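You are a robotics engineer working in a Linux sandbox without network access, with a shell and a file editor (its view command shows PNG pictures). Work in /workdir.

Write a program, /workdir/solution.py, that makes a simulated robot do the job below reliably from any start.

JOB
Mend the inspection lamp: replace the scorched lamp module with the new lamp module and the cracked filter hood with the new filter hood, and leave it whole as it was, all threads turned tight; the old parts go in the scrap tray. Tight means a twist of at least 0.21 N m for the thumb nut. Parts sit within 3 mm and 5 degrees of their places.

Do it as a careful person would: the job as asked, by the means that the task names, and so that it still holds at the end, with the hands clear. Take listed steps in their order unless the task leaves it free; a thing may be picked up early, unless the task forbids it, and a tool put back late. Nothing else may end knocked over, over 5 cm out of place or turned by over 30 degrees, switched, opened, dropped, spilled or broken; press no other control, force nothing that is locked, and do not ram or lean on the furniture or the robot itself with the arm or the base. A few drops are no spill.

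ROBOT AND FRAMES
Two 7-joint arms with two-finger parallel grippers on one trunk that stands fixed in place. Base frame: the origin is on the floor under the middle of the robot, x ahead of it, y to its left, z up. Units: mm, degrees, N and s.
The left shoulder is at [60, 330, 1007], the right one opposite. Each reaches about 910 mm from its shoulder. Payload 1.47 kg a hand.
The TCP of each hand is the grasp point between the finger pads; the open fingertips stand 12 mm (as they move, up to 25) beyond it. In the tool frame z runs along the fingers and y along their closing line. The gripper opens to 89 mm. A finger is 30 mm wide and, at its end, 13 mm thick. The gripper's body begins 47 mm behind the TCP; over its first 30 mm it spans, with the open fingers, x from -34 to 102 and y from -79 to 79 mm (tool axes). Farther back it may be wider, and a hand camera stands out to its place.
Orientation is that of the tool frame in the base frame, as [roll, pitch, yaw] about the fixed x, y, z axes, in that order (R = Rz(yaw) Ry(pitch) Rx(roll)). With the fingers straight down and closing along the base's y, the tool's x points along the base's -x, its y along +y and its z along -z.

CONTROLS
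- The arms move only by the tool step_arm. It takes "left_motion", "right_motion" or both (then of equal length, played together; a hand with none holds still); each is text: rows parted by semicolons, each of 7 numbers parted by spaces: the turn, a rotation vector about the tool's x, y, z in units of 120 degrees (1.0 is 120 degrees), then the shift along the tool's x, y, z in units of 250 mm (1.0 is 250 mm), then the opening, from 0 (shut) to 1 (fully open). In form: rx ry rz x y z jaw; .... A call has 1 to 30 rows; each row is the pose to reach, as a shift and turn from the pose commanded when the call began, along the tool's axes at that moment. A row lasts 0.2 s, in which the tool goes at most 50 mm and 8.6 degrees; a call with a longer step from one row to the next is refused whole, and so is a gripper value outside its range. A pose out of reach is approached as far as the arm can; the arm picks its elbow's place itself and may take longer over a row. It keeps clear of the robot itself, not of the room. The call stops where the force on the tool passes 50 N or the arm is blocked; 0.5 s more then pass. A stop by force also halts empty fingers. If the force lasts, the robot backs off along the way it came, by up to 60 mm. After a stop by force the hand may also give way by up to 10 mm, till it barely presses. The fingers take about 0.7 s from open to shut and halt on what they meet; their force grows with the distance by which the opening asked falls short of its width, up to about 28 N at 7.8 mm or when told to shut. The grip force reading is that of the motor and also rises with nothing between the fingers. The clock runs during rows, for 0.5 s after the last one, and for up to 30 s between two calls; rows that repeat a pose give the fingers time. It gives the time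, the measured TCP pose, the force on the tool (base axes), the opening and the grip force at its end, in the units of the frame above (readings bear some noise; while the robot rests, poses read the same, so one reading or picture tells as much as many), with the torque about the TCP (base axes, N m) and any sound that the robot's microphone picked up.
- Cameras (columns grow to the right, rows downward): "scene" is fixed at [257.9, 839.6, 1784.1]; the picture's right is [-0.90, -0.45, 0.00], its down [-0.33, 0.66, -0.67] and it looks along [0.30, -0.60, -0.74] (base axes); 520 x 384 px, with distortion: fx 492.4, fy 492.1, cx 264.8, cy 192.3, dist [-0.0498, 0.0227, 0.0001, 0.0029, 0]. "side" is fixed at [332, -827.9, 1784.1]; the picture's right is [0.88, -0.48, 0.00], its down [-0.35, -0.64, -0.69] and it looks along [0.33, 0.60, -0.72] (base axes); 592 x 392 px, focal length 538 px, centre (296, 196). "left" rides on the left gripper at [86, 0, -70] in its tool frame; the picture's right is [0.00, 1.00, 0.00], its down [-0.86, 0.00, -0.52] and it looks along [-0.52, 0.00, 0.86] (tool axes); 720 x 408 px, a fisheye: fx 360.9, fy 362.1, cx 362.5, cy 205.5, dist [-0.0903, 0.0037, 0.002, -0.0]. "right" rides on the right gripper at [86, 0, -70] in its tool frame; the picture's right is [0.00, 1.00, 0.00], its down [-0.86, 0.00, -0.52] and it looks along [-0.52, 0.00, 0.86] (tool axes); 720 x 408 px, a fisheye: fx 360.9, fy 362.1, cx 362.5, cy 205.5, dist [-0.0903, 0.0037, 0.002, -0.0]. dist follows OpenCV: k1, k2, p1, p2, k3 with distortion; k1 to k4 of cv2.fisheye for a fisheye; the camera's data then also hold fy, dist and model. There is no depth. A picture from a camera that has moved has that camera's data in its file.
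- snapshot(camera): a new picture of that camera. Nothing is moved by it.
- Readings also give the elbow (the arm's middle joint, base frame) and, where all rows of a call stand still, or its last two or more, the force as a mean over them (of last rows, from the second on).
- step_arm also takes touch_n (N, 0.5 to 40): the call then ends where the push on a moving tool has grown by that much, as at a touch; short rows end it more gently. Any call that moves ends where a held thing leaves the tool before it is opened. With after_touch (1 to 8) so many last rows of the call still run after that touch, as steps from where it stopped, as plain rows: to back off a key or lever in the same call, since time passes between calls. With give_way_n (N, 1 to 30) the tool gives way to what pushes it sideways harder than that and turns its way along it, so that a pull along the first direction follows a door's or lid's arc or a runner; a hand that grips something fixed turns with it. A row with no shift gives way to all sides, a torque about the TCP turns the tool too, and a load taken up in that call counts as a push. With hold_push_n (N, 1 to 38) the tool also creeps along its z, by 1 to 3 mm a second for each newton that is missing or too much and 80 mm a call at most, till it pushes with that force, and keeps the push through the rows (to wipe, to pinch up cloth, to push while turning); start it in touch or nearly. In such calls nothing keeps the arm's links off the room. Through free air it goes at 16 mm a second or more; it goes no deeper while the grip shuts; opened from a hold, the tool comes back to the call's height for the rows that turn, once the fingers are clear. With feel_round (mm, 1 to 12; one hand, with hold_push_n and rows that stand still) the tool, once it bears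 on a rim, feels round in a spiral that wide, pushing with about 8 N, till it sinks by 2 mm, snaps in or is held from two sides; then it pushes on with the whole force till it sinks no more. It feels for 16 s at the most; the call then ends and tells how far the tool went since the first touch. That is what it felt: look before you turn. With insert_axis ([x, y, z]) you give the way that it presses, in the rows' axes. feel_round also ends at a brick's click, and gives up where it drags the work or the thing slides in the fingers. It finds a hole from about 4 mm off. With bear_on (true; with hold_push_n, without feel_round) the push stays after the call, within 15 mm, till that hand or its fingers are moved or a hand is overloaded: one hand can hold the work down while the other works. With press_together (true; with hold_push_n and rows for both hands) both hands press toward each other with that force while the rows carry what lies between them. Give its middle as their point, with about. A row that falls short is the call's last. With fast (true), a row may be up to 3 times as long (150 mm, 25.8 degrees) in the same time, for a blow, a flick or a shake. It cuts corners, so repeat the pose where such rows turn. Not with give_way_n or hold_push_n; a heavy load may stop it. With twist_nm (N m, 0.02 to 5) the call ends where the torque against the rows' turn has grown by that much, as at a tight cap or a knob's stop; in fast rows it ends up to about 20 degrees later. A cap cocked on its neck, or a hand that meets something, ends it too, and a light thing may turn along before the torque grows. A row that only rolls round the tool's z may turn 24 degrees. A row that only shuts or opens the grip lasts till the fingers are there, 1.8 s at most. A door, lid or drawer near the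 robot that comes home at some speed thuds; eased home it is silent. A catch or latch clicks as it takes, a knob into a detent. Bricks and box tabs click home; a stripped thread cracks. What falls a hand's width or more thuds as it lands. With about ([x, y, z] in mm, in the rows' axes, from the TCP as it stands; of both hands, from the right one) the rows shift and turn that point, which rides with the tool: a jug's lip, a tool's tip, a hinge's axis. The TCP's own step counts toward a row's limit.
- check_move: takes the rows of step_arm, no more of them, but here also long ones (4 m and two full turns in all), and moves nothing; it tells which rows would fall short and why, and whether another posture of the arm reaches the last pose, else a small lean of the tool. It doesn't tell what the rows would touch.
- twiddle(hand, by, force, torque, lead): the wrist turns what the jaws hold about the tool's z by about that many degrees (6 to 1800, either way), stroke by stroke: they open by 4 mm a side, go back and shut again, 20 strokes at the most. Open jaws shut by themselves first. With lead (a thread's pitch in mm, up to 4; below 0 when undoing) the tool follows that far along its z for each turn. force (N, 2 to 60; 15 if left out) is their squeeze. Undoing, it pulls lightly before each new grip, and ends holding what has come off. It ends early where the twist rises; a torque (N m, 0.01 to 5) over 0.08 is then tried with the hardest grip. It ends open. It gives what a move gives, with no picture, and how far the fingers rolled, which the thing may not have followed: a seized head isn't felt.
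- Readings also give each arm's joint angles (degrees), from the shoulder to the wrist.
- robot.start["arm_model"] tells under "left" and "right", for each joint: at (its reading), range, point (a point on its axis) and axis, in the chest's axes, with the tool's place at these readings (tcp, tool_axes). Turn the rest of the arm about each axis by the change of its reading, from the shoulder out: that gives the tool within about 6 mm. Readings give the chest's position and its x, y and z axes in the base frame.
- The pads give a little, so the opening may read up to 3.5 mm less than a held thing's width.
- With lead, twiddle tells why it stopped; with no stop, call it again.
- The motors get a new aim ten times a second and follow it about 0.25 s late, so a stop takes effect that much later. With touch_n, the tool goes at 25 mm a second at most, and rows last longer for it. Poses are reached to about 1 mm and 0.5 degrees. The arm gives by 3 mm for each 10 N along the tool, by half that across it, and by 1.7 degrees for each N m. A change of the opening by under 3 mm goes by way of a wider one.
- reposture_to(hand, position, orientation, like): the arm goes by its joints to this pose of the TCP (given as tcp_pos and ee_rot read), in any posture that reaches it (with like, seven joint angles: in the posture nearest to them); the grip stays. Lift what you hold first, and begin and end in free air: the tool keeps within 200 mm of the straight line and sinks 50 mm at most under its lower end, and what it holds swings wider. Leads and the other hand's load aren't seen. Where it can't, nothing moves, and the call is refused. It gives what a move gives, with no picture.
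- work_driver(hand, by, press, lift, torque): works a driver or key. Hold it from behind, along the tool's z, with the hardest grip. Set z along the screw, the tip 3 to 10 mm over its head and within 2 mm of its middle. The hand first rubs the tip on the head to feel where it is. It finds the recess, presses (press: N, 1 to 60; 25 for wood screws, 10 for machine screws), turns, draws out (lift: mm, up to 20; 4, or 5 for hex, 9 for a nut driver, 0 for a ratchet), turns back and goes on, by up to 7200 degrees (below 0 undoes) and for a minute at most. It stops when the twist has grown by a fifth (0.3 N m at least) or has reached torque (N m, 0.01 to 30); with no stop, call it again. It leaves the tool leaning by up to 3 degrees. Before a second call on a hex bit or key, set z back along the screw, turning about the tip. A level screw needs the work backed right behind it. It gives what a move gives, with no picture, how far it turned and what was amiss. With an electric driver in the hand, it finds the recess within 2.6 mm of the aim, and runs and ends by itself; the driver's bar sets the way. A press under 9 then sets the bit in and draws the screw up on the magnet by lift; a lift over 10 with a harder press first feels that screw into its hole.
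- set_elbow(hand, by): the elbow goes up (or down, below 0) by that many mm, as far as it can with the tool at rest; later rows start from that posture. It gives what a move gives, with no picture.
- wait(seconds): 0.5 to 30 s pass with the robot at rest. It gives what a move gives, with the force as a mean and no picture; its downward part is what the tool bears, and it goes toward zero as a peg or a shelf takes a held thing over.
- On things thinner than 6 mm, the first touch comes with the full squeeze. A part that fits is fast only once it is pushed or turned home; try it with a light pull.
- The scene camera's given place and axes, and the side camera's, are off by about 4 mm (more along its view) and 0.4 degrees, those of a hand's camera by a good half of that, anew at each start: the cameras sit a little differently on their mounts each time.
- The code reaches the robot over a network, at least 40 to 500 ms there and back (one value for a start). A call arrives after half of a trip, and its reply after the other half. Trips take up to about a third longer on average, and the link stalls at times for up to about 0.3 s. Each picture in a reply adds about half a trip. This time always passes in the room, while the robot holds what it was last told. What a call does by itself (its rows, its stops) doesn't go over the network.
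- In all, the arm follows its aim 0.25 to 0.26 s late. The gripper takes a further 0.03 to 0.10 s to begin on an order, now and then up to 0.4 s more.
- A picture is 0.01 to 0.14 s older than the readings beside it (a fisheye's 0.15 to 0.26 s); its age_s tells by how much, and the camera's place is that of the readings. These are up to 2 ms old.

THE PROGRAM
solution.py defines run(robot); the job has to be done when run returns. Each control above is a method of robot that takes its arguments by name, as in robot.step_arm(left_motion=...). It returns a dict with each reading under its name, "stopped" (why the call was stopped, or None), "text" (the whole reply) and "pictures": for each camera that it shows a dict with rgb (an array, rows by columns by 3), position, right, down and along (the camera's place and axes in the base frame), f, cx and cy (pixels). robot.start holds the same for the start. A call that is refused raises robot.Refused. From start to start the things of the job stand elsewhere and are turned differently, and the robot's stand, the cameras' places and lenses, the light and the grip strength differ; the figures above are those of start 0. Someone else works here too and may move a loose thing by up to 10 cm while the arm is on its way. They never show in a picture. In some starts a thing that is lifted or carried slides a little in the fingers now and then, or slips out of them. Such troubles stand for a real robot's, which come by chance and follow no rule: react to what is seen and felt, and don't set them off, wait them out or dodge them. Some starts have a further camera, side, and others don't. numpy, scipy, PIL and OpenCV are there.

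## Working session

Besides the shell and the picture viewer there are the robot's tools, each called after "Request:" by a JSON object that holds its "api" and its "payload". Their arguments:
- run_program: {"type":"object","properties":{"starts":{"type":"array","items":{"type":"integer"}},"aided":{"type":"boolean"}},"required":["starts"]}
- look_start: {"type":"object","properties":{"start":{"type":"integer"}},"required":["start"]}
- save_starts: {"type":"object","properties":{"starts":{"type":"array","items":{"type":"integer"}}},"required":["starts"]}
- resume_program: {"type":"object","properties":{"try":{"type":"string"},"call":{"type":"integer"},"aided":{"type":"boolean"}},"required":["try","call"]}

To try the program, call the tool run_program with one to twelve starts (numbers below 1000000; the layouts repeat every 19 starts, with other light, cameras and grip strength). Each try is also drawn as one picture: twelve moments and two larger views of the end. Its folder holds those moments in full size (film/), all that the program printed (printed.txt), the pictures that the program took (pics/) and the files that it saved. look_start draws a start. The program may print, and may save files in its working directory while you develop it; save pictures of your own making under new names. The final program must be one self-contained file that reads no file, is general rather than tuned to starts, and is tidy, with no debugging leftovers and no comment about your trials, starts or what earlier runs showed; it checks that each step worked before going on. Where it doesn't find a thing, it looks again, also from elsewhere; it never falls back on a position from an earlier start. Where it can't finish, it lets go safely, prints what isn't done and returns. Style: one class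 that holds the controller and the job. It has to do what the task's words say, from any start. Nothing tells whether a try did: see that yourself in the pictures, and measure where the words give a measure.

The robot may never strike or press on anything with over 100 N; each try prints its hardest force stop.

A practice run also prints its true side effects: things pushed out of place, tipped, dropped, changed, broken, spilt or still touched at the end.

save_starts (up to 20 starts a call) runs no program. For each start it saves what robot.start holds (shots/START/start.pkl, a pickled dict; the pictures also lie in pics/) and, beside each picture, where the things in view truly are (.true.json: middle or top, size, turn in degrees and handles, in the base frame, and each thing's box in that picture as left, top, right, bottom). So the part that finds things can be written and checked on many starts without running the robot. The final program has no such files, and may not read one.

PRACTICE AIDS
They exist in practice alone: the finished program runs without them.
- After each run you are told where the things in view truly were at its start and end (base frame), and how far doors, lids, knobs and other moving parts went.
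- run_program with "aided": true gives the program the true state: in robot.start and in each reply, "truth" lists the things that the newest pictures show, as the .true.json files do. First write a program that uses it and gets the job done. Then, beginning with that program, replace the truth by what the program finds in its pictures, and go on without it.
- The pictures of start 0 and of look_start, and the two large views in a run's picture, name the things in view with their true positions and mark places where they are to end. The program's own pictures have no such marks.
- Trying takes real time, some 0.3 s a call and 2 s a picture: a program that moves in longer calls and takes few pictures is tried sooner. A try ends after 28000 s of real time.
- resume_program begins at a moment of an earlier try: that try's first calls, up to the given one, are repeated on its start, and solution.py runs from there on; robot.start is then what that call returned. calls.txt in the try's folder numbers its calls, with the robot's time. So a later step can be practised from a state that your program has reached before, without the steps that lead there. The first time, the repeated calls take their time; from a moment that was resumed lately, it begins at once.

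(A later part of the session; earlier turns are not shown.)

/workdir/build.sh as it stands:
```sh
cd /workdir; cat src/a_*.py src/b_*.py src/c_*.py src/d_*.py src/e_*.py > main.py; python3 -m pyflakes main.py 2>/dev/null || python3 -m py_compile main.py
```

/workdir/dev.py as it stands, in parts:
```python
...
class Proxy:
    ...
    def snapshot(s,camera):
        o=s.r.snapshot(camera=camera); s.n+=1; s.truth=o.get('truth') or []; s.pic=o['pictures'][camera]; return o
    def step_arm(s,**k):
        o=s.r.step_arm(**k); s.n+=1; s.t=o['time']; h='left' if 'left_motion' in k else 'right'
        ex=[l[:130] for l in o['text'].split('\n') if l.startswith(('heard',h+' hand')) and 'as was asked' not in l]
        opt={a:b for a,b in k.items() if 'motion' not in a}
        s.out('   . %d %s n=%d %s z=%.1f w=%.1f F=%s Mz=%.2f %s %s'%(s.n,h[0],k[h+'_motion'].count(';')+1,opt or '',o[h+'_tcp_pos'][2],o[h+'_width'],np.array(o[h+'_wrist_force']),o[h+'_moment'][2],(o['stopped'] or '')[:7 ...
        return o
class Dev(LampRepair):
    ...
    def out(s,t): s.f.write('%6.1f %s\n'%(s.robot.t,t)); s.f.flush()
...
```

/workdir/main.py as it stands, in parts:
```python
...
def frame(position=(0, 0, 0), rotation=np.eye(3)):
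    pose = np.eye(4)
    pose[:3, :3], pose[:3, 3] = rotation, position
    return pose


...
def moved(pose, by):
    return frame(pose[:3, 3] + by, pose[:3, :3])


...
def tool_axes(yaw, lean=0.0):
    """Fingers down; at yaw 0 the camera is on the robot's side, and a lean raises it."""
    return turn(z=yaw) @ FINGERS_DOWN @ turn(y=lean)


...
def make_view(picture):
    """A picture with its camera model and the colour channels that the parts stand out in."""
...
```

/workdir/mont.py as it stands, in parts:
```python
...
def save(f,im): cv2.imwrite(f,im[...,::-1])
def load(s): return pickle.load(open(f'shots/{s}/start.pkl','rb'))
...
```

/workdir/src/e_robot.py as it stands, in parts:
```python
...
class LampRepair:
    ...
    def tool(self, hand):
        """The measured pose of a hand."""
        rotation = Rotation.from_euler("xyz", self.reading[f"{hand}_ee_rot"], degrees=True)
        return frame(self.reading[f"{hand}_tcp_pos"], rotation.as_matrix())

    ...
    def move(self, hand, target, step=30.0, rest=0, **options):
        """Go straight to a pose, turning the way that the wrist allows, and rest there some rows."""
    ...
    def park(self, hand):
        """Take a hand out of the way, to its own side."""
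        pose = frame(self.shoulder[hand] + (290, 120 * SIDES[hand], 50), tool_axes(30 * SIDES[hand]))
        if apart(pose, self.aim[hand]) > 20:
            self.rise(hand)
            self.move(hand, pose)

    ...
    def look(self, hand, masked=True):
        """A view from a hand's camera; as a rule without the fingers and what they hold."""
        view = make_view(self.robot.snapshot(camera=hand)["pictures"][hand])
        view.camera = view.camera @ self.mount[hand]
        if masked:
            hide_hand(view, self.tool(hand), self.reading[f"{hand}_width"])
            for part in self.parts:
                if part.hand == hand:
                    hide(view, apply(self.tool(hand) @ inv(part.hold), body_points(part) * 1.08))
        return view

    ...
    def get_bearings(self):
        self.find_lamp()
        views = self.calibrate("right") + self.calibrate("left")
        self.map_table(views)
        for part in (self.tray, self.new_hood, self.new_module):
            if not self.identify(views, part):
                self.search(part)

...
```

```bash
cd /workdir && ls runs/017_start3 && grep -v '^ *[0-9.]* *\. ' runs/017_start3/trace.txt | cut -c1-190 | head -120
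```

```text
calls.txt
film
film.png
log.pkl
pics
printed.txt
solution.py
trace.txt
   0.0 >calibrate right
  23.4 <calibrate  lamp at [529.6  14.4 781.2] err [-0.4 -0.6 -0.8] tilt 0 dyaw 0.2 
  23.4 >calibrate left
  52.6 <calibrate  lamp at [531.2  15.4 781.2] err [ 1.2  0.4 -0.8] tilt 0 dyaw 0.4 
  52.6 <identify True scrap tray at [ 551.7 -244.   751.2] err [-0.3 -1.  -0.8] tilt 0 0] [0.94 381] [0.86 1315] [0.91 135] [0.91 135]
  52.6 <identify True new hood at [518.7 348.  749.7] err [-2.3 -1.  -1.3] tilt 0 dyaw 0.7  46] [1.00 152] [1.00 152] [0.49 68] [0.20 27]
  52.6 <identify True new module at [432.3  -1.7 749.7] err [ 0.3 -1.7 -1.3] tilt 0  152] [0.49 68] [0.20 27] [0.67 197] [0.68 199]
  52.6 >unscrew thumb nut
  62.2 <track True lamp at [531.4  15.5 781.2] err [ 1.4  0.5 -0.8] tilt 0 dyaw 0.4 51] [0.87 349] [0.87 351] [0.87 349] [0.87 351]
  62.2 <track True thumb nut at [530.6 113.4 817.7] err [ 0.6  0.4 -1.3] tilt 0 51] [0.87 349] [0.87 351] [0.83 108] [0.82 107]
 149.4 >take thumb nut
 152.8 <still_held True thumb nut at [531.8 114.2 868.2] err [ 0.8 -0.8 -1.8] tilt 0 hold [ 2.5  0.8 28.5] .80 52] [0.78 51] [0.80 52] [0.14 9] [0.11 7]
 152.8 <take True thumb nut at [531.8 114.2 868.2] err [ 0.8 -0.8 -1.8] tilt 0 hold [ 2.5  0.8 28.5] 
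 152.8 <unscrew True thumb nut at [531.8 114.2 868.2] err [ 0.8 -0.8 -1.8] tilt 0 hold [ 2.5  0.8 28.5] 
 152.8 >table_places thumb nut
 152.8 <table_places  thumb nut at [531.8 114.2 868.2] err [ 0.8 -0.8 -1.8] tilt 0 hold [ 2.5  0.8 28.5] 
 152.8 >lay_on_table thumb nut
 161.3 <still_held True thumb nut at [432.6 115.5 870. ] err [ 1.6  0.5 -2. ] tilt 0 hold [ 1.7  0.1 29.2] .65 42] [0.66 43] [0.66 43] [0.12 8] [0.06 4]
 161.3 >lower thumb nut
 167.1 <still_held True thumb nut at [430.3 116.6 758.9] err [ 2.3  0.6 -2.1] tilt 0 hold [ 1.6  0.3 29. ] 63 41] [0.63 41] [0.20 13] [0.20 13] [0.14 9]
 170.5 <lower -0.852324567208484 thumb nut at [432.1 115.6 746.8] err [  4.1  -0.4 -14.2] tilt 0 hold [ 1.6  0.3 29. ] 
 170.5 >release thumb nut
 174.3 <track True thumb nut at [431.2 114.8 747.7] err [ 1.2 -0.2 -1.3] tilt 0 .20 13] [0.20 13] [0.14 9] [0.98 64] [0.98 64]
 174.3 <release True thumb nut at [431.2 114.8 747.7] err [ 1.2 -0.2 -1.3] tilt 0 
 174.3 <lay_on_table True thumb nut at [431.2 114.8 747.7] err [ 1.2 -0.2 -1.3] tilt 0 
 174.3 >unscrew thumb nut
 187.4 <track True lamp at [529.7  13.9 781.2] err [-0.3 -1.1 -0.8] tilt 0 dyaw 0.4  64] [0.98 64] [0.71 180] [0.70 178] [0.69 175]
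 187.4 <track True thumb nut at [530.4 -84.2 817.7] err [ 0.4 -1.2 -1.3] tilt 0 180] [0.70 178] [0.69 175] [0.60 78] [0.58 76]
 298.5 >take thumb nut
 302.0 <still_held True thumb nut at [531.  -83.6 869.1] err [ 1.  -0.6 -1.9] tilt 1 hold [-1.6 -0.4 29.3] 63 41] [0.65 42] [0.66 43] [0.15 10] [0.17 11]
 302.0 <take True thumb nut at [531.  -83.6 869.1] err [ 1.  -0.6 -1.9] tilt 1 hold [-1.6 -0.4 29.3] 
 302.0 <unscrew True thumb nut at [531.  -83.6 869.1] err [ 1.  -0.6 -1.9] tilt 1 hold [-1.6 -0.4 29.3] 
 302.0 >table_places thumb nut
 302.0 <table_places  thumb nut at [531.  -83.6 869.1] err [ 1.  -0.6 -1.9] tilt 1 hold [-1.6 -0.4 29.3] 
 302.0 >lay_on_table thumb nut
 303.9 <still_held True thumb nut at [428.2 -85.8 869.2] err [ 2.2 -0.8 -1.8] tilt 1 hold [-1.8 -0.1 29.2] .66 43] [0.63 41] [0.15 10] [0.08 5] [0.09 6]
 303.9 >lower thumb nut
 309.7 <still_held True thumb nut at [428.5 -86.  758.8] err [ 1.5 -1.  -2.2] tilt 1 hold [-1.9 -0.6 29.6] .78 51] [0.72 47] [0.68 44] [0.12 8] [0.11 7]
 313.2 <lower -0.9926910421196453 thumb nut at [429.3 -86.4 746.7] err [  2.3  -1.4 -14.3] tilt 1 hold [-1.9 -0.6 29.6] 
 313.2 >release thumb nut
 317.1 <track True thumb nut at [427.7 -86.2 747.7] err [-0.3 -1.2 -1.3] tilt 0 0.72 47] [0.68 44] [0.12 8] [0.11 7] [0.97 63]
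 317.1 <release True thumb nut at [427.7 -86.2 747.7] err [-0.3 -1.2 -1.3] tilt 0 
 317.1 <lay_on_table True thumb nut at [427.7 -86.2 747.7] err [-0.3 -1.2 -1.3] tilt 0 
 317.1 >fetch cracked hood
 317.1  plan ('right', -90, (0, 0, 3.0)) 0.0s
 317.1 >close_on cracked hood
 320.3 <track True cracked hood at [530.8  13.  797.7] err [ 0.8 -1.  -1.3] tilt 0 dyaw 0.5 0.12 8] [0.11 7] [0.97 63] [0.86 65] [0.84 64]
 323.4 <track True cracked hood at [530.5  13.3 797.7] err [ 0.5 -0.7 -1.3] tilt 0 dyaw 0.5 .11 7] [0.97 63] [0.86 65] [0.84 64] [0.82 62]
 326.5 <track True cracked hood at [530.6  13.4 797.7] err [ 0.6 -0.6 -1.3] tilt 0 dyaw 0.5 97 63] [0.86 65] [0.84 64] [0.82 62] [0.76 47]
 329.3 <close_on True cracked hood at [530.6  13.4 797.7] err [ 0.6 -0.6 -1.3] tilt 0 dyaw 0.5 
 329.3 >take cracked hood
 333.1 <still_held True cracked hood at [529.6  15.6 875.2] err [-0.4 -0.4 -0.8] tilt 1 dyaw 0.4 hold [ 1.  -0.2 24. ] 92 57] [0.94 58] [0.92 57] [0.89 55] [0.39 30]
 333.1 <take True cracked hood at [529.6  15.6 875.2] err [-0.4 -0.4 -0.8] tilt 1 dyaw 0.4 hold [ 1.  -0.2 24. ] 
 333.1 <fetch True cracked hood at [529.6  15.6 875.2] err [-0.4 -0.4 -0.8] tilt 1 dyaw 0.4 hold [ 1.  -0.2 24. ] 
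 333.1 >lay_in_tray cracked hood
 336.3 <still_held True cracked hood at [ 548.2 -228.9  876. ] err [ 0.2 -0.9 -1. ] tilt 1 dyaw 0.3 hold [ 1.3  0.6 24.8] 97 60] [0.97 60] [0.97 60] [0.97 60] [0.59 45]
 336.3 <track True scrap tray at [ 551.6 -243.5  751.2] err [-0.4 -0.5 -0.8] tilt 0 97 60] [0.97 60] [0.97 60] [0.59 45] [1.00 16]
 338.3 <still_held True cracked hood at [ 554.3 -258.2  875.5] err [ 0.3 -1.2 -0.5] tilt 1 dyaw 0.4 hold [ 1.4  0.9 24.9] 97 60] [0.97 60] [0.97 60] [0.97 60] [0.58 44]
 338.3 >lower cracked hood
 343.8 <still_held True cracked hood at [ 554.2 -260.   766.4] err [ 0.2 -1.  -0.6] tilt 1 dyaw 0.4 hold [ 1.3  1.  24.5] 95 59] [0.95 59] [0.95 59] [0.95 59] [0.42 32]
 347.4 <lower 1.051678899019521 cracked hood at [ 556.4 -259.1  754.7] err [  2.4  -0.1 -12.3] tilt 1 dyaw 0.3 hold [ 1.3  1.  24.5] 
 347.4 >release cracked hood
 351.2 <track True cracked hood at [ 555.7 -259.1  753.7] err [-0.3 -1.1 -1.3] tilt 0 dyaw 0.3 95 59] [0.95 59] [0.95 59] [0.42 32] [0.99 75]
 351.2 <release True cracked hood at [ 555.7 -259.1  753.7] err [-0.3 -1.1 -1.3] tilt 0 dyaw 0.3 
 351.2 <lay_in_tray True cracked hood at [ 555.7 -259.1  753.7] err [-0.3 -1.1 -1.3] tilt 0 dyaw 0.3 
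 351.2 >find_scorched 
 359.8 <track True lamp at [531.   14.3 781.2] err [ 1.   0.3 -0.8] tilt 0 dyaw 0.8 5 59] [0.42 32] [0.99 75] [0.57 246] [0.57 247]
 359.8 <find_scorched None  
 359.8 >fetch scorched module
 359.8  plan ('right', -59, (0, 0, 10.5)) 0.1s
 359.8 >close_on scorched module
 368.8 <track True scorched module at [531.6  11.8 787.7] err [ 1.6 -2.2 -1.3] tilt 0  75] [0.57 246] [0.57 247] [0.84 76] [0.88 79]
 371.8 <track True scorched module at [531.   11.9 787.7] err [ 1.  -2.1 -1.3] tilt 0  246] [0.57 247] [0.84 76] [0.88 79] [0.68 61]
 375.0 <track True scorched module at [531.2  11.8 787.7] err [ 1.2 -2.2 -1.3] tilt 0 84 76] [0.88 79] [0.68 61] [0.62 56] [0.58 52]
 377.3 <close_on True scorched module at [531.2  11.8 787.7] err [ 1.2 -2.2 -1.3] tilt 0 
 377.3 >take scorched module
 381.3 <still_held True scorched module at [530.3  10.8 863.9] err [ 1.3 -2.2 -2.1] tilt 0 hold [ 0.2  0.  35.5] 63 57] [0.62 56] [0.60 54] [0.21 19] [0.23 21]
 381.3 <take True scorched module at [530.3  10.8 863.9] err [ 1.3 -2.2 -2.1] tilt 0 hold [ 0.2  0.  35.5] 
 381.3 <fetch True scorched module at [530.3  10.8 863.9] err [ 1.3 -2.2 -2.1] tilt 0 hold [ 0.2  0.  35.5] 
 381.3 >lay_in_tray scorched module
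 384.1 <still_held True scorched module at [ 484.8 -223.1  864.1] err [ 0.8 -2.1 -1.9] tilt 0 hold [ 0.2  0.2 35.7] 66 59] [0.64 58] [0.66 59] [0.20 18] [0.28 25]
 384.1 <track True scrap tray at [ 551.1 -241.4  751.2] err [-0.9  1.6 -0.8] tilt 0 66 59] [0.20 18] [0.28 25] [0.85 50] [0.85 50]
 385.8 <still_held True scorched module at [ 484.4 -219.3  864.6] err [ 0.4 -1.3 -1.4] tilt 0 hold [ 0.2  0.4 35.1] 67 60] [0.67 60] [0.23 21] [0.20 18] [0.26 23]
 385.8 >lower scorched module
 390.9 <still_held True scorched module at [ 482.6 -217.7  765.5] err [ 1.6 -1.7 -1.5] tilt 0 hold [ 0.2  0.8 35.5] 47 42] [0.46 41] [0.28 25] [0.31 28] [0.16 14]
 394.2 <lower -0.561315633939671 scorched module at [ 483.6 -218.1  753.1] err [  2.6  -2.1 -13.9] tilt 0 hold [ 0.2  0.8 35.5] 
 394.2 >release scorched module
 397.9 <track True scorched module at [ 482.7 -218.6  753.7] err [ 0.7 -2.6 -1.3] tilt 0 28 25] [0.31 28] [0.16 14] [0.67 60] [0.69 62]
 397.9 <release True scorched module at [ 482.7 -218.6  753.7] err [ 0.7 -2.6 -1.3] tilt 0 
 397.9 <lay_in_tray True scorched module at [ 482.7 -218.6  753.7] err [ 0.7 -2.6 -1.3] tilt 0 
 397.9 >fetch new module
 397.9  plan ('left', 15, (0, 0, 10.5)) 0.0s
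 397.9 >close_on new module
 405.2 <track True new module at [432.8  -0.  749.7] err [ 0.8 -0.  -1.3] tilt 0 6 14] [0.67 60] [0.69 62] [0.74 110] [0.74 110]
 409.8 <track True new module at [432.4  -0.1 749.7] err [ 0.4 -0.1 -1.3] tilt 0  60] [0.69 62] [0.74 110] [0.74 110] [0.52 77]
 413.1 <track True new module at [432.    0.5 749.7] err [-0.   0.5 -1.3] tilt 0  62] [0.74 110] [0.74 110] [0.52 77] [0.45 66]
 415.4 <close_on True new module at [432.    0.5 749.7] err [-0.   0.5 -1.3] tilt 0 
 415.4 >take new module
 419.8 <still_held True new module at [430.6   0.9 864.2] err [-0.4 -0.1 -0.8] tilt 0 hold [ 0.7  0.2 35.5] 42 62] [0.43 63] [0.45 66] [0.11 17] [0.09 14]
 419.8 <take True new module at [430.6   0.9 864.2] err [-0.4 -0.1 -0.8] tilt 0 hold [ 0.7  0.2 35.5] 
 419.8 <fetch True new module at [430.6   0.9 864.2] err [-0.4 -0.1 -0.8] tilt 0 hold [ 0.7  0.2 35.5] 
 419.8 >measure_lamp new module
 423.6 <track True lamp at [531.4  14.2 781.2] err [ 1.4  0.2 -0.8] tilt 0 dyaw 0.5 43 63] [0.45 66] [0.11 17] [0.09 14] [0.61 357]
 423.6 <measure_lamp True new module at [444.7  56.5 894.3] err [-0.3 -0.5 -0.7] tilt 0 hold [ 0.7  0.2 35.5] 
 425.5 <still_held True new module at [530.7  11.8 864.3] err [-0.3 -0.2 -1.7] tilt 0 hold [ 0.7  0.1 36. ] 52 77] [0.53 78] [0.53 78] [0.17 25] [0.09 14]
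 425.5 >press_in new module
 425.5 >lower new module
 428.9 <still_held True new module at [533.   13.9 808.2] err [ 0.  -0.1 -0.8] tilt 0 hold [ 0.6 -0.1 35.9] 53 78] [0.53 79] [0.54 80] [0.22 32] [0.09 14]
 432.4 <lower 7.324961535040416 new module at [530.1  13.2 795. ] err [ -2.9  -0.8 -14. ] tilt 0 hold [ 0.6 -0.1 35.9] 
 435.6 >seated new module
 438.9 <track True new module at [529.7  12.  792.3] err [-0.3 -2.   3.3] tilt 0 53 79] [0.54 80] [0.22 32] [0.09 14] [0.79 117]
 438.9 >search new module
 443.7 <track True lamp at [531.   14.2 781.2] err [ 1.   0.2 -0.8] tilt 0 dyaw 0.7 4 80] [0.22 32] [0.09 14] [0.79 117] [0.57 388]
 443.7 <identify True new module at [531.4  14.5 786.2] err [ 1.4  0.5 -2.8] tilt 0 56] [0.58 169] [0.41 120] [0.34 100] [0.57 165]
 443.7 <search None new module at [531.4  14.5 786.2] err [ 1.4  0.5 -2.8] tilt 0 
 443.7 <seated False new module at [531.4  14.5 786.2] err [ 1.4  0.5 -2.8] tilt 0 
 443.7 <press_in False new module at [531.4  14.5 786.2] err [ 1.4  0.5 -2.8] tilt 0 
 443.7 >fetch new module
 443.7  plan None 0.1s
 443.7 >table_places new module
```

```bash
cd /workdir && cat solution.py; ls runs/019_start3 runs/018_start3; cat runs/019_start3/printed.txt | cut -c1-200 | head -70
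```

```text
import sys
sys.path.insert(0,'/workdir')
from dev import *
def run(robot):
    s=Dev(robot); h='right'; T0=frame([520,-200,950],tool_axes(-30)); s.move(h,T0); rng=np.random.default_rng(0); out=[]
    aim=s.aim[h]
    for size in [0]*8+[3]*14+[15]*12+[80]*14:
        d=rng.normal(size=3); d*=size/norm(d); T=moved(aim,d) if size<80 else moved(T0,d*0.7); n=int(norm((T-aim)[:3,3])/(30 if size>20 else 3))+1
        rows=';'.join('0 0 0 %f %f %f 1'%tuple((inv(aim)@T)[:3,3]*(k+1)/n/250) for k in range(n))
        s.reading.update(robot.step_arm(right_motion=rows)); a=s.tool(h); s.reading.update(robot.wait(seconds=0.5)); b=s.tool(h)
        out.append([size,*(T-aim)[:3,3],*(a-T)[:3,3],*(b-T)[:3,3],*Rotation.from_matrix(b[:3,:3]@T[:3,:3].T).as_rotvec(degrees=True)]); aim=T
    np.save('out.npy',out)
runs/018_start3:
calls.txt
film
film.png
pics
printed.txt
solution.py
trace.txt

runs/019_start3:
calls.txt
film
film.png
out.npy
pics
printed.txt
solution.py
trace.txt
```

```bash
cd /workdir && python3 -c "
import numpy as np
np.set_printoptions(suppress=True,precision=2,linewidth=200)
print(np.load('runs/019_start3/out.npy'))
"; sed -n '/>press_in/,/>seated/p' runs/017_start3/trace.txt | cut -c1-220 | head -20; sed -n '/>unscrew/,/>take/p' runs/017_start3/trace.txt | cut -c1-160 | head -24
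```

```text
[[  0.     0.     0.     0.    -1.8    0.24  -0.02  -1.8    0.24  -0.02  -0.12   0.19   0.  ]
 [  0.     0.     0.     0.    -1.8    0.24   0.08  -1.8    0.24   0.08  -0.12   0.19   0.  ]
 [  0.     0.     0.     0.    -1.8    0.24   0.08  -1.8    0.24   0.08  -0.12   0.19   0.  ]
 [  0.     0.     0.     0.    -1.8    0.24   0.08  -1.8    0.24   0.08  -0.12   0.19   0.  ]
 [  0.     0.     0.     0.    -1.8    0.24   0.08  -1.8    0.24   0.08  -0.12   0.19   0.  ]
 [  0.     0.     0.     0.    -1.8    0.24   0.08  -1.8    0.24   0.08  -0.12   0.19   0.  ]
 [  0.     0.     0.     0.    -1.8    0.24   0.08  -1.8    0.24   0.08  -0.12   0.19   0.  ]
 [  0.     0.     0.     0.    -1.8    0.24   0.08  -1.8    0.24  -0.02  -0.12   0.19   0.  ]
 [  3.     2.31   0.24  -1.9   -1.21   0.8   -0.22  -1.31   0.8   -0.22  -0.12   0.19   0.  ]
 [  3.    -2.63  -1.3    0.63  -0.28   1.    -0.65  -0.38   1.    -0.75  -0.12   0.19   0.  ]
 [  3.    -2.9   -0.6   -0.46  -0.18   0.31  -0.39  -0.18   0.31  -0.29  -0.12   0.19   0.  ]
 [  3.     2.38   0.94   1.56   0.34   0.16  -0.55   0.34   0.36  -0.45  -0.12   0.19   0.  ]
 [  3.    -1.91  -0.38   2.29   0.55  -0.26  -1.04   0.55  -0.36  -1.04  -0.12   0.19   0.  ]
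 [  3.     1.81  -1.53   1.84   0.84  -0.53  -1.48   0.84  -0.43  -1.48  -0.12   0.19   0.  ]
 [  3.     2.56   1.48   0.5    0.88   0.48  -0.58   0.68   0.38  -0.78  -0.12   0.19   0.  ]
 [  3.    -0.38   1.78   2.39   0.76   0.21  -0.17   0.66   0.11  -0.47  -0.12   0.19   0.  ]
 [  3.     2.39   1.75   0.47  -0.03  -0.44  -0.84  -0.03  -0.54  -0.84  -0.12   0.19   0.  ]
 [  3.    -2.64  -0.01   1.43   0.5    0.17  -0.57   0.5    0.07  -0.77  -0.12   0.19   0.  ]
 [  3.    -2.73   0.84   0.91   0.04  -0.57  -0.79   0.24  -0.57  -0.59  -0.12   0.19   0.  ]
 [  3.     1.37  -2.33  -1.3    0.37   0.56  -0.38   0.37   0.56  -0.38  -0.12   0.19   0.  ]
 [  3.    -0.61  -1.64   2.44   0.68  -0.4   -1.32   0.68  -0.3   -1.32  -0.12   0.19   0.  ]
 [  3.    -2.29   1.52  -1.2    0.27  -0.02  -1.02   0.57  -0.12  -0.82  -0.12   0.19   0.  ]
 [ 15.    11.01   9.18   4.4    1.26   0.3   -0.23   1.06   0.5   -0.33  -0.12   0.19   0.  ]
 [ 15.   -14.32   0.34   4.44   0.08  -0.14  -0.97   0.18  -0.04  -0.87  -0.12   0.19   0.  ]
 [ 15.     6.94  -4.27  12.59   0.44  -0.77  -0.17   0.24  -0.57  -0.37  -0.12   0.19   0.  ]
 [ 15.   -11.33  -5.68   8.02   1.27   0.21  -0.59   1.27   0.11  -0.69  -0.12   0.19   0.  ]
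 [ 15.     0.37  14.93   1.41   1.21  -0.52   0.3    1.21  -0.52   0.3   -0.12   0.19   0.  ]
 [ 15.    -7.21  -4.3  -12.43   0.62   0.08  -0.47   0.72  -0.02  -0.47  -0.12   0.19   0.  ]
 [ 15.   -12.46   6.15   5.67   0.07  -0.27  -0.03   0.17  -0.27   0.07  -0.12   0.19   0.  ]
 [ 15.     8.6   -5.01  11.22   0.97  -0.35  -0.25   0.87  -0.25  -0.35  -0.12   0.19   0.  ]
 [ 15.    -2.6   14.24  -3.92   0.67   0.6   -0.44   0.67   0.5   -0.24  -0.12   0.19   0.  ]
 [ 15.    -8.54   2.9   11.98   0.72  -0.5    0.28   0.72  -0.5    0.08  -0.12   0.19   0.  ]
 [ 15.     1.64  -5.97 -13.66   0.28   0.17   0.24   0.28   0.27   0.44  -0.12   0.19   0.  ]
 [ 15.   -11.76   4.22   8.3    1.34   0.75  -0.06   1.44   0.85  -0.06  -0.12   0.19   0.  ]
 [ 80.    36.94 -70.41 -12.69  -0.6    1.86  -0.77  -0.6    1.76  -0.97  -0.12   0.19   0.  ]
 [ 80.   -38.45  18.07 -13.22   1.05   1.29   0.45   1.15   1.39   0.35  -0.09   0.05  -0.1 ]
 [ 80.    -8.44  34.27 -35.67   1.68   1.42  -2.17   1.58   1.72  -1.97  -0.09   0.05  -0.1 ]
 [ 80.    78.78 -26.71  60.61   0.2    1.22   0.21   0.     1.12   0.01  -0.09   0.05  -0.1 ]
 [ 80.    -3.13  -6.69  -1.42  -0.56   0.91  -0.27  -0.36   0.71  -0.27  -0.09   0.05  -0.1 ]
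 [ 80.     3.07  53.54  -4.88   0.46   0.27  -0.69   0.06   1.37  -0.79  -0.09   0.05  -0.1 ]
 [ 80.    12.89  11.53 -36.83   0.98  -1.96  -0.96   1.08  -1.16  -1.56  -0.09   0.05  -0.1 ]
 [ 80.   -87.24 -45.51 -30.15   1.32  -0.75  -1.61   1.72  -0.65  -1.31  -0.09   0.05  -0.1 ]
 [ 80.    -2.16  13.96   6.     1.98  -0.51  -0.81   1.78  -0.71  -0.91  -0.09   0.05  -0.1 ]
 [ 80.    12.58 -48.51  30.58  -0.3   -1.2    0.01  -0.1   -1.3   -0.09  -0.09   0.05  -0.1 ]
 [ 80.    53.36  93.24 -10.66   0.94  -1.04   0.37   0.14  -0.84  -0.03  -0.12   0.19  -0.1 ]
 [ 80.    13.24 -16.5   31.36   0.11  -0.24  -0.29   0.01  -0.04  -0.59  -0.12   0.19  -0.1 ]
 [ 80.   -77.19 -11.94 -23.72  -0.6   -1.71  -0.48  -0.4   -1.41   0.32  -0.12   0.19  -0.1 ]
 [ 80.    84.14   4.91  24.39   1.06  -0.92  -0.17   1.06  -0.92  -0.17   0.26  -0.15  -0.  ]]
 425.5 >press_in new module
 425.5 >lower new module
 428.9    . 246 l n=7 {'touch_n': 6} z=833.1 w=31.9 F=[ 0.5 -0.7  0. ] Mz=-0.01  
 428.9 <still_held True new module at [533.   13.9 808.2] err [ 0.  -0.1 -0.8] tilt 0 hold [ 0.6 -0.1 35.9] 53 78] [0.53 79] [0.54 80] [0.22 32] [0.09 14]
 430.4    . 248 l n=3 {'touch_n': 5} z=824.7 w=31.9 F=[-0.4 -0.9 -0.5] Mz=0.01  
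 432.4    . 249 l n=14 {'touch_n': 4} z=819.9 w=31.9 F=[-3.   0.  -0.8] Mz=0.00 stopped in row 7 (left hand): the force on the tool changed by as much 
 432.4 <lower 7.324961535040416 new module at [530.1  13.2 795. ] err [ -2.9  -0.8 -14. ] tilt 0 hold [ 0.6 -0.1 35.9] 
 435.6    . 250 l n=5 {'hold_push_n': 15, 'feel_round': 4} z=812.4 w=31.9 F=[0.  0.2 0.2] Mz=-0.04 stopped in row 5 (left hand): it sank and bears again, or is held from ['heard: snap']
 435.6 >seated new module
  52.6 >unscrew thumb nut
  56.5    . 36 l n=13  z=888.2 w=41.8 F=[-0.8  0.6  0.9] Mz=-0.01  
  62.2    . 38 l n=24  z=888.8 w=41.8 F=[ 0.2 -0.7 -0.1] Mz=0.02  
  62.2 <track True lamp at [531.4  15.5 781.2] err [ 1.4  0.5 -0.8] tilt 0 dyaw 0.4 51] [0.87 349] [0.87 351] [0.87 349] [0.87 351]
  62.2 <track True thumb nut at [530.6 113.4 817.7] err [ 0.6  0.4 -1.3] tilt 0 51] [0.87 349] [0.87 351] [0.83 108] [0.82 107]
  65.9    . 40 l n=13 {'touch_n': 5} z=836.7 w=41.8 F=[0.1 0.1 0.7] Mz=-0.01  
  66.9    . 41 l n=1  z=836.8 w=28.6 F=[ 1.1 -0.9  0.6] Mz=-0.02  
  69.9    . 42 l n=12  z=838.1 w=28.6 F=[-3.   0.5 -0.1] Mz=-0.06  
  70.7    . 43 l n=1  z=838.1 w=28.6 F=[-4.2  1.3  0.4] Mz=-0.06  
  71.7    . 44 l n=1  z=837.9 w=42.0 F=[-0.4 -0.7  0.5] Mz=-0.04  
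  74.7    . 45 l n=12  z=837.5 w=42.0 F=[-0.6  0.2 -0.6] Mz=0.02  
  75.9    . 46 l n=1  z=838.1 w=28.3 F=[-1.6  1.3 -0.2] Mz=0.03  
  78.9    . 47 l n=12  z=839.0 w=28.3 F=[-0.8 -2.5  0.2] Mz=-0.05  
  79.7    . 48 l n=1  z=839.0 w=28.3 F=[ 2.7 -3.4 -0.9] Mz=0.01  
  81.2    . 49 l n=1  z=839.0 w=42.3 F=[ 0.8 -0.2  0.1] Mz=-0.05  
  84.2    . 50 l n=12  z=839.5 w=42.3 F=[0.  1.6 0.4] Mz=-0.04  
  85.7    . 51 l n=1  z=839.3 w=28.2 F=[ 1.  -3.2  0.2] Mz=-0.01  
  88.8    . 52 l n=12  z=840.3 w=28.2 F=[-3.9 -2.6  3.4] Mz=-0.02  
  89.6    . 53 l n=1  z=840.3 w=28.2 F=[-0.5 -5.4  1.3] Mz=0.04  
  91.0    . 54 l n=1  z=840.3 w=42.2 F=[ 0.5 -0.2 -0.6] Mz=0.00  
  94.1    . 55 l n=12  z=838.1 w=42.2 F=[-0.4  0.5 -0.1] Mz=-0.02  
  95.1    . 56 l n=1  z=838.7 w=27.9 F=[ 1.6 -2.4 -0.6] Mz=0.01  
  98.1    . 57 l n=12  z=839.9 w=27.9 F=[-1.8 -6.1  0.9] Mz=-0.05  
  98.9    . 58 l n=1  z=839.9 w=27.9 F=[-2.9 -6.1  0.5] Mz=0.00  
```

```bash
cd /workdir && python3 - <<'E'
import re
s=open('src/e_robot.py').read()
s=s.replace('''        view = make_view(self.robot.snapshot(camera=hand)["pictures"][hand])
''','''        self.reading.update(self.robot.wait(seconds=0.5))
        view = make_view(self.robot.snapshot(camera=hand)["pictures"][hand])
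''')
open('src/e_robot.py','w').write(s)
d=open('dev.py').read()
d=d.replace('''    def step_arm(s,**k):''','''    def wait(s,seconds):
        o=s.r.wait(seconds=seconds); s.n+=1; s.t=o['time']; return o
    def step_arm(s,**k):''')
open('dev.py','w').write(d)
E
bash build.sh
cat > solution.py <<'E'
import sys
sys.path.insert(0,'/workdir')
from dev import *
def run(robot):
    s=Dev(robot); s.get_bearings(); s.park('left'); h='right'; T0=frame([520,-200,950],tool_axes(-30)); s.move(h,T0); rng=np.random.default_rng(0); out=[]
    aim=s.aim[h]
    for trial in range(10):
        d=rng.normal(size=3); d*=30/norm(d); G=moved(T0,d); T=G
        for k in range(5):
            n=int(norm((T-aim)[:3,3])/10)+1
            rows=';'.join('0 0 0 %f %f %f 1'%tuple((inv(aim)@T)[:3,3]*(k+1)/n/250) for k in range(n))
            s.reading.update(robot.step_arm(right_motion=rows)); a=s.tool(h)
            out.append([k,*(T-aim)[:3,3],*(a-G)[:3,3]]); aim=T; T=moved(T,(G-a)[:3,3])
    np.save('out.npy',out); pickle.dump(s.log,open('log.pkl','wb'))
E
```

```text
(no output)
```

Request:
{"api": "run_program", "payload": {"starts": [3,18,1,7,0,10], "aided": true}}

```text
start 3: the program ran to its end; ended at 131 s after 104 calls; force stops 0; side effects: none; picture: runs/020_start3/film.png
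truly, at the start (base frame, mm): filter hood middle [521.0, 349.0, 751.0], turned 6.0 degrees; lamp module middle [432.0, 0.0, 751.0], turned -176.0 degrees; thumb nut middle [530.0, 113.0, 819.0], turned -90.0 degrees; thumb nut middle [530.0, -83.0, 819.0], turned -90.0 degrees; cracked filter hood middle [530.0, 15.0, 799.0], turned -90.0 degrees; tray top [552.0, -243.0, 744.0], turned -76.0 degrees; lamp housing middle [530.0, 15.0, 782.0], turned -90.0 degrees; scrap tray middle [552.0, -243.0, 752.0], turned -76.0 degrees; blue last forepart middle [496.0, 495.0, 751.0], turned -180.0 degrees
truly, at the end (base frame, mm): filter hood middle [521.0, 349.0, 751.0], turned 6.0 degrees; lamp module middle [432.0, 0.0, 751.0], turned -176.0 degrees; thumb nut middle [530.0, 113.0, 819.0], turned -90.0 degrees; thumb nut middle [530.0, -83.0, 819.0], turned -90.0 degrees; cracked filter hood middle [530.0, 15.0, 799.0], turned -90.0 degrees; tray top [552.0, -243.0, 744.0], turned -76.0 degrees; scrap tray middle [552.0, -243.0, 752.0], turned -76.0 degrees; lamp housing middle [530.0, 15.0, 782.0], turned -90.0 degrees; blue last forepart middle [496.0, 495.0, 751.0], turned -180.0 degrees; orange instep block middle [655.0, 495.0, 763.0], turned -180.0 degrees

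start 18: the program ran to its end; ended at 139 s after 103 calls; force stops 0; side effects: none; picture: runs/020_start18/film.png
truly, at the start (base frame, mm): filter hood middle [517.0, 180.0, 751.0], turned -129.0 degrees; lamp module middle [437.0, -188.0, 751.0], turned 71.0 degrees; thumb nut middle [530.0, 13.0, 819.0], turned -90.0 degrees; thumb nut middle [530.0, -183.0, 819.0], turned -90.0 degrees; cracked filter hood middle [530.0, -85.0, 799.0], turned -90.0 degrees; tray top [585.0, -332.0, 744.0], turned -102.0 degrees; scrap tray middle [585.0, -332.0, 752.0], turned -102.0 degrees; lamp housing middle [530.0, -85.0, 782.0], turned -90.0 degrees; lamp leaflet middle [757.0, 46.0, 873.0], turned -99.0 degrees
truly, at the end (base frame, mm): filter hood middle [517.0, 180.0, 751.0], turned -129.0 degrees; lamp module middle [437.0, -188.0, 751.0], turned 71.0 degrees; thumb nut middle [530.0, 13.0, 819.0], turned -90.0 degrees; thumb nut middle [530.0, -183.0, 819.0], turned -90.0 degrees; cracked filter hood middle [530.0, -85.0, 799.0], turned -90.0 degrees; tray top [585.0, -332.0, 744.0], turned -102.0 degrees; lamp housing middle [530.0, -85.0, 782.0], turned -90.0 degrees; scrap tray middle [585.0, -332.0, 752.0], turned -102.0 degrees; blue last forepart middle [496.0, 395.0, 751.0], turned -180.0 degrees; green last forepart middle [502.0, 570.0, 751.0], turned -180.0 degrees; yellow last heel middle [579.0, 485.0, 774.0], turned -180.0 degrees; lamp leaflet middle [757.0, 46.0, 873.0], turned -99.0 degrees; yellow instep block middle [659.0, 480.0, 763.0], turned -180.0 degrees; orange instep block middle [655.0, 395.0, 763.0], turned -180.0 degrees

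start 1: the program ran to its end; ended at 139 s after 103 calls; force stops 0; side effects: none; picture: runs/020_start1/film.png
truly, at the start (base frame, mm): filter hood middle [666.0, 180.0, 751.0], turned 14.0 degrees; lamp module middle [560.0, 24.0, 751.0], turned -129.0 degrees; thumb nut middle [580.0, -37.0, 819.0], turned -90.0 degrees; thumb nut middle [580.0, -233.0, 819.0], turned -90.0 degrees; cracked filter hood middle [580.0, -135.0, 799.0], turned -90.0 degrees; tray top [601.0, -406.0, 744.0], turned -80.0 degrees; blue last forepart middle [546.0, 345.0, 751.0], turned -180.0 degrees; lamp housing middle [580.0, -135.0, 782.0], turned -90.0 degrees; scrap tray middle [601.0, -406.0, 752.0], turned -80.0 degrees
truly, at the end (base frame, mm): filter hood middle [666.0, 180.0, 751.0], turned 14.0 degrees; lamp module middle [560.0, 24.0, 751.0], turned -129.0 degrees; thumb nut middle [580.0, -37.0, 819.0], turned -90.0 degrees; thumb nut middle [580.0, -233.0, 819.0], turned -90.0 degrees; cracked filter hood middle [580.0, -135.0, 799.0], turned -90.0 degrees; tray top [601.0, -406.0, 744.0], turned -80.0 degrees; lamp housing middle [580.0, -135.0, 782.0], turned -90.0 degrees; scrap tray middle [601.0, -406.0, 752.0], turned -80.0 degrees; green last forepart middle [552.0, 520.0, 751.0], turned -180.0 degrees; blue last forepart middle [546.0, 345.0, 751.0], turned -180.0 degrees; yellow last heel middle [629.0, 435.0, 774.0], turned -180.0 degrees

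start 7: the program ran to its end; ended at 165 s after 104 calls; force stops 0; side effects: none; picture: runs/020_start7/film.png
truly, at the start (base frame, mm): filter hood middle [784.0, 84.0, 751.0], turned 91.0 degrees; lamp module middle [599.0, 135.0, 751.0], turned -178.0 degrees; thumb nut middle [680.0, 13.0, 819.0], turned -90.0 degrees; thumb nut middle [680.0, -183.0, 819.0], turned -90.0 degrees; cracked filter hood middle [680.0, -85.0, 799.0], turned -90.0 degrees; tray top [700.0, -346.0, 744.0], turned -102.0 degrees; lamp housing middle [680.0, -85.0, 782.0], turned -90.0 degrees; blue last forepart middle [646.0, 395.0, 751.0], turned -180.0 degrees; scrap tray middle [700.0, -346.0, 752.0], turned -102.0 degrees
truly, at the end (base frame, mm): filter hood middle [784.0, 84.0, 751.0], turned 91.0 degrees; lamp module middle [599.0, 135.0, 751.0], turned -178.0 degrees; thumb nut middle [680.0, 13.0, 819.0], turned -90.0 degrees; thumb nut middle [680.0, -183.0, 819.0], turned -90.0 degrees; cracked filter hood middle [680.0, -85.0, 799.0], turned -90.0 degrees; tray top [700.0, -346.0, 744.0], turned -102.0 degrees; lamp housing middle [680.0, -85.0, 782.0], turned -90.0 degrees; scrap tray middle [700.0, -346.0, 752.0], turned -102.0 degrees; blue last forepart middle [646.0, 395.0, 751.0], turned -180.0 degrees

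start 0: the program ran to its end; ended at 152 s after 104 calls; force stops 0; side effects: none; picture: runs/020_start0/film.png
truly, at the start (base frame, mm): filter hood middle [670.0, 299.0, 751.0], turned -38.0 degrees; lamp module middle [758.0, 116.0, 751.0], turned -51.0 degrees; thumb nut middle [680.0, 113.0, 819.0], turned -90.0 degrees; thumb nut middle [680.0, -83.0, 819.0], turned -90.0 degrees; cracked filter hood middle [680.0, 15.0, 799.0], turned -90.0 degrees; tray top [671.0, -258.0, 744.0], turned -83.0 degrees; scrap tray middle [671.0, -258.0, 752.0], turned -83.0 degrees; lamp housing middle [680.0, 15.0, 782.0], turned -90.0 degrees
truly, at the end (base frame, mm): filter hood middle [670.0, 299.0, 751.0], turned -38.0 degrees; lamp module middle [758.0, 116.0, 751.0], turned -51.0 degrees; thumb nut middle [680.0, 113.0, 819.0], turned -90.0 degrees; thumb nut middle [680.0, -83.0, 819.0], turned -90.0 degrees; cracked filter hood middle [680.0, 15.0, 799.0], turned -90.0 degrees; tray top [671.0, -258.0, 744.0], turned -83.0 degrees; scrap tray middle [671.0, -258.0, 752.0], turned -83.0 degrees; lamp housing middle [680.0, 15.0, 782.0], turned -90.0 degrees; blue last forepart middle [646.0, 495.0, 751.0], turned -180.0 degrees

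start 10: the program ran to its end; ended at 129 s after 104 calls; force stops 0; side effects: none; picture: runs/020_start10/film.png
truly, at the start (base frame, mm): filter hood middle [569.0, 230.0, 751.0], turned 32.0 degrees; lamp module middle [666.0, 83.0, 751.0], turned -123.0 degrees; thumb nut middle [580.0, 113.0, 819.0], turned -90.0 degrees; thumb nut middle [580.0, -83.0, 819.0], turned -90.0 degrees; cracked filter hood middle [580.0, 15.0, 799.0], turned -90.0 degrees; tray top [600.0, -204.0, 744.0], turned -84.0 degrees; scrap tray middle [600.0, -204.0, 752.0], turned -84.0 degrees; lamp housing middle [580.0, 15.0, 782.0], turned -90.0 degrees; blue last forepart middle [546.0, 495.0, 751.0], turned -180.0 degrees
truly, at the end (base frame, mm): filter hood middle [569.0, 230.0, 751.0], turned 32.0 degrees; lamp module middle [666.0, 83.0, 751.0], turned -123.0 degrees; thumb nut middle [580.0, 113.0, 819.0], turned -90.0 degrees; thumb nut middle [580.0, -83.0, 819.0], turned -90.0 degrees; cracked filter hood middle [580.0, 15.0, 799.0], turned -90.0 degrees; tray top [600.0, -204.0, 744.0], turned -84.0 degrees; scrap tray middle [600.0, -204.0, 752.0], turned -84.0 degrees; lamp housing middle [580.0, 15.0, 782.0], turned -90.0 degrees; green last forepart middle [551.0, 670.0, 751.0], turned -180.0 degrees
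```

```bash
cd /workdir && for s in 3 18 1 7 0 10; do echo == $s; grep '<' runs/020_start$s/trace.txt | cut -c1-110; done; python3 -c "
import numpy as np
np.set_printoptions(suppress=True,precision=2,linewidth=200)
for s in (3,18,1,7,0,10):
    o=np.load(f'runs/020_start{s}/out.npy'); print(s,[np.sqrt((o[o[:,0]==k][:,4:]**2).mean(0)) for k in range(5)])
print(np.load('runs/020_start3/out.npy')[:20])
"
```

```text
== 3
  32.6 <calibrate  lamp at [529.9  14.3 781.9] err [-0.1 -0.7 -0.1] tilt 0 dyaw 0.1 
  71.0 <calibrate  lamp at [530.7  15.4 781. ] err [ 0.7  0.4 -1. ] tilt 0 dyaw 0.1 
  71.0 <identify True scrap tray at [ 551.6 -244.2  751. ] err [-0.4 -1.2 -1. ] tilt 0 0] [0.96 387] [0.89 135
  71.0 <identify True new hood at [520.5 349.4 749.5] err [-0.5  0.4 -1.5] tilt 0 dyaw 0.7 18 28] [0.18 28] [0
  71.0 <identify True new module at [432.8  -1.2 749.5] err [ 0.8 -1.2 -1.5] tilt 0 4 51] [0.34 51] [0.29 44] 
== 18
  35.9 <calibrate  lamp at [530.3 -84.7 781.7] err [ 0.3  0.3 -0.3] tilt 0 dyaw 0.1 
  77.2 <calibrate  lamp at [529.9 -84.9 780.8] err [-0.1  0.1 -1.2] tilt 0 dyaw 0.2 
  77.2 <identify True scrap tray at [ 585.5 -331.6  750.8] err [ 0.5  0.4 -1.2] tilt 0 3] [0.96 389] [0.83 126
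  77.2 <identify True new hood at [517.9 180.8 749.3] err [ 0.9  0.8 -1.7] tilt 0 dyaw -0.1 20 31] [0.18 28] [
  77.2 <identify True new module at [ 438.2 -188.2  749.3] err [ 1.2 -0.2 -1.7] tilt 0 4 51] [0.34 51] [0.27 4
== 1
  35.4 <calibrate  lamp at [ 580.2 -134.3  781.7] err [ 0.2  0.7 -0.3] tilt 0 dyaw 0.0 
  77.1 <calibrate  lamp at [ 579.5 -135.1  781. ] err [-0.5 -0.1 -1. ] tilt 0 dyaw -0.0 
  77.1 <identify True scrap tray at [ 600.2 -405.3  751. ] err [-0.8  0.7 -1. ] tilt 0 4] [0.97 390] [0.88 129
  77.1 <identify True new hood at [666.7 182.2 749.5] err [ 0.7  2.2 -1.5] tilt 0 dyaw -0.1 20 30] [0.16 24] [
  77.1 <identify True new module at [560.5  24.7 749.5] err [ 0.5  0.7 -1.5] tilt 0 4 51] [0.34 51] [0.30 46] 
== 7
  42.1 <calibrate  lamp at [680.3 -84.7 781.6] err [ 0.3  0.3 -0.4] tilt 0 dyaw -0.0 
  90.8 <calibrate  lamp at [679.3 -84.3 779.6] err [-0.7  0.7 -2.4] tilt 0 dyaw 0.1 
  90.8 <identify True scrap tray at [ 699.7 -345.7  749.6] err [-0.3  0.3 -2.4] tilt 0 7] [0.97 392] [0.87 115
  90.8 <identify True new hood at [785.9  85.5 748.1] err [ 1.9  1.5 -2.9] tilt 0 dyaw -0.3 44 54] [0.44 55] [
  90.8 <identify True new module at [602.  140.  748.1] err [ 3.   5.  -2.9] tilt 0  66] [0.23 31] [0.50 145] 
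== 0
  38.5 <calibrate  lamp at [680.5  15.3 782. ] err [0.5 0.3 0. ] tilt 0 dyaw -0.1 
  83.1 <calibrate  lamp at [679.5  14.9 781.4] err [-0.5 -0.1 -0.6] tilt 0 dyaw -0.0 
  83.1 <identify True scrap tray at [ 670.8 -257.9  751.4] err [-0.2  0.1 -0.6] tilt 0 7] [0.98 396] [0.86 126
  83.1 <identify True new hood at [671.6 299.8 749.9] err [ 1.6  0.8 -1.1] tilt 0 dyaw 0.3  71] [1.00 152] [1.
  83.1 <identify True new module at [758.5 115.  749.9] err [ 0.5 -1.  -1.1] tilt 0  152] [0.22 29] [0.58 65] 
== 10
  32.4 <calibrate  lamp at [580.7  14.9 782. ] err [ 0.7 -0.1  0. ] tilt 0 dyaw 0.0 
  70.6 <calibrate  lamp at [579.8  15.9 780.9] err [-0.2  0.9 -1.1] tilt 0 dyaw 0.1 
  70.6 <identify True scrap tray at [ 599.7 -204.   750.9] err [-0.3 -0.  -1.1] tilt 0 3] [0.97 391] [0.80 122
  70.6 <identify True new hood at [570.4 230.6 749.4] err [ 1.4  0.6 -1.6] tilt 0 dyaw -0.3 16 24] [0.24 37] [
  70.6 <identify True new module at [666.4  82.6 749.4] err [ 0.4 -0.4 -1.6] tilt 0 2 49] [0.32 49] [0.29 44] 
3 [array([0.52, 0.64, 1.02]), array([0.43, 0.42, 0.34]), array([0.32, 0.43, 0.3 ]), array([0.5 , 0.52, 0.53]), array([0.6 , 0.51, 0.55])]
18 [array([0.6 , 0.48, 0.69]), array([0.37, 0.35, 0.43]), array([0.42, 0.43, 0.37]), array([0.52, 0.37, 0.56]), array([0.29, 0.59, 0.49])]
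1 [array([0.83, 0.4 , 0.55]), array([0.44, 0.39, 0.55]), array([0.55, 0.46, 0.4 ]), array([0.44, 0.37, 0.65]), array([0.41, 0.66, 0.31])]
7 [array([0.93, 0.53, 1.23]), array([0.52, 0.55, 0.57]), array([0.62, 0.52, 0.59]), array([0.4 , 0.74, 0.47]), array([0.55, 0.6 , 0.52])]
0 [array([0.9 , 0.46, 0.81]), array([0.38, 0.44, 0.42]), array([0.3 , 0.46, 0.4 ]), array([0.5 , 0.48, 0.39]), array([0.4 , 0.58, 0.55])]
10 [array([0.99, 0.71, 1.34]), array([0.61, 0.72, 0.68]), array([0.29, 0.35, 0.44]), array([0.5 , 0.41, 0.78]), array([0.47, 0.61, 0.49])]
[[  0.     5.72  -5.8   28.94  -0.66   0.55  -0.05]
 [  1.     0.66  -0.55   0.05   0.44  -0.85  -0.15]
 [  2.    -0.44   0.85   0.15   0.54   0.45   0.05]
 [  3.    -0.54  -0.45  -0.05  -0.56  -0.45   0.75]
 [  4.     0.56   0.45  -0.75  -0.36   0.55   0.15]
 [  0.    -1.12 -18.89 -11.7    0.79   0.84   1.03]
 [  1.    -0.79  -0.84  -1.03  -0.11   0.04   0.13]
 [  2.     0.11  -0.04  -0.13  -0.21   0.14   0.03]
 [  3.     0.21  -0.14  -0.03  -0.21  -0.96   0.03]
 [  4.     0.21   0.96  -0.03  -0.41   0.44   0.03]
 [  0.    17.71  40.78 -27.34   0.05   0.04   1.41]
 [  1.    -0.05  -0.04  -1.41   0.05   0.34   0.01]
 [  2.    -0.05  -0.34  -0.01   0.05   0.34   0.01]
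 [  3.    -0.05  -0.34  -0.01  -0.75   0.24  -0.19]
 [  4.     0.75  -0.24   0.19   0.05  -0.66   0.11]
 [  0.   -49.73 -28.43  14.1   -1.1   -0.35  -0.28]
 [  1.     1.1    0.35   0.28   0.8    0.25   0.52]
 [  2.    -0.8   -0.25  -0.52  -0.1    0.35   0.52]
 [  3.     0.1   -0.35  -0.52   0.8    0.25  -0.78]
 [  4.    -0.8   -0.25   0.78  -0.5   -0.15   0.62]]
```

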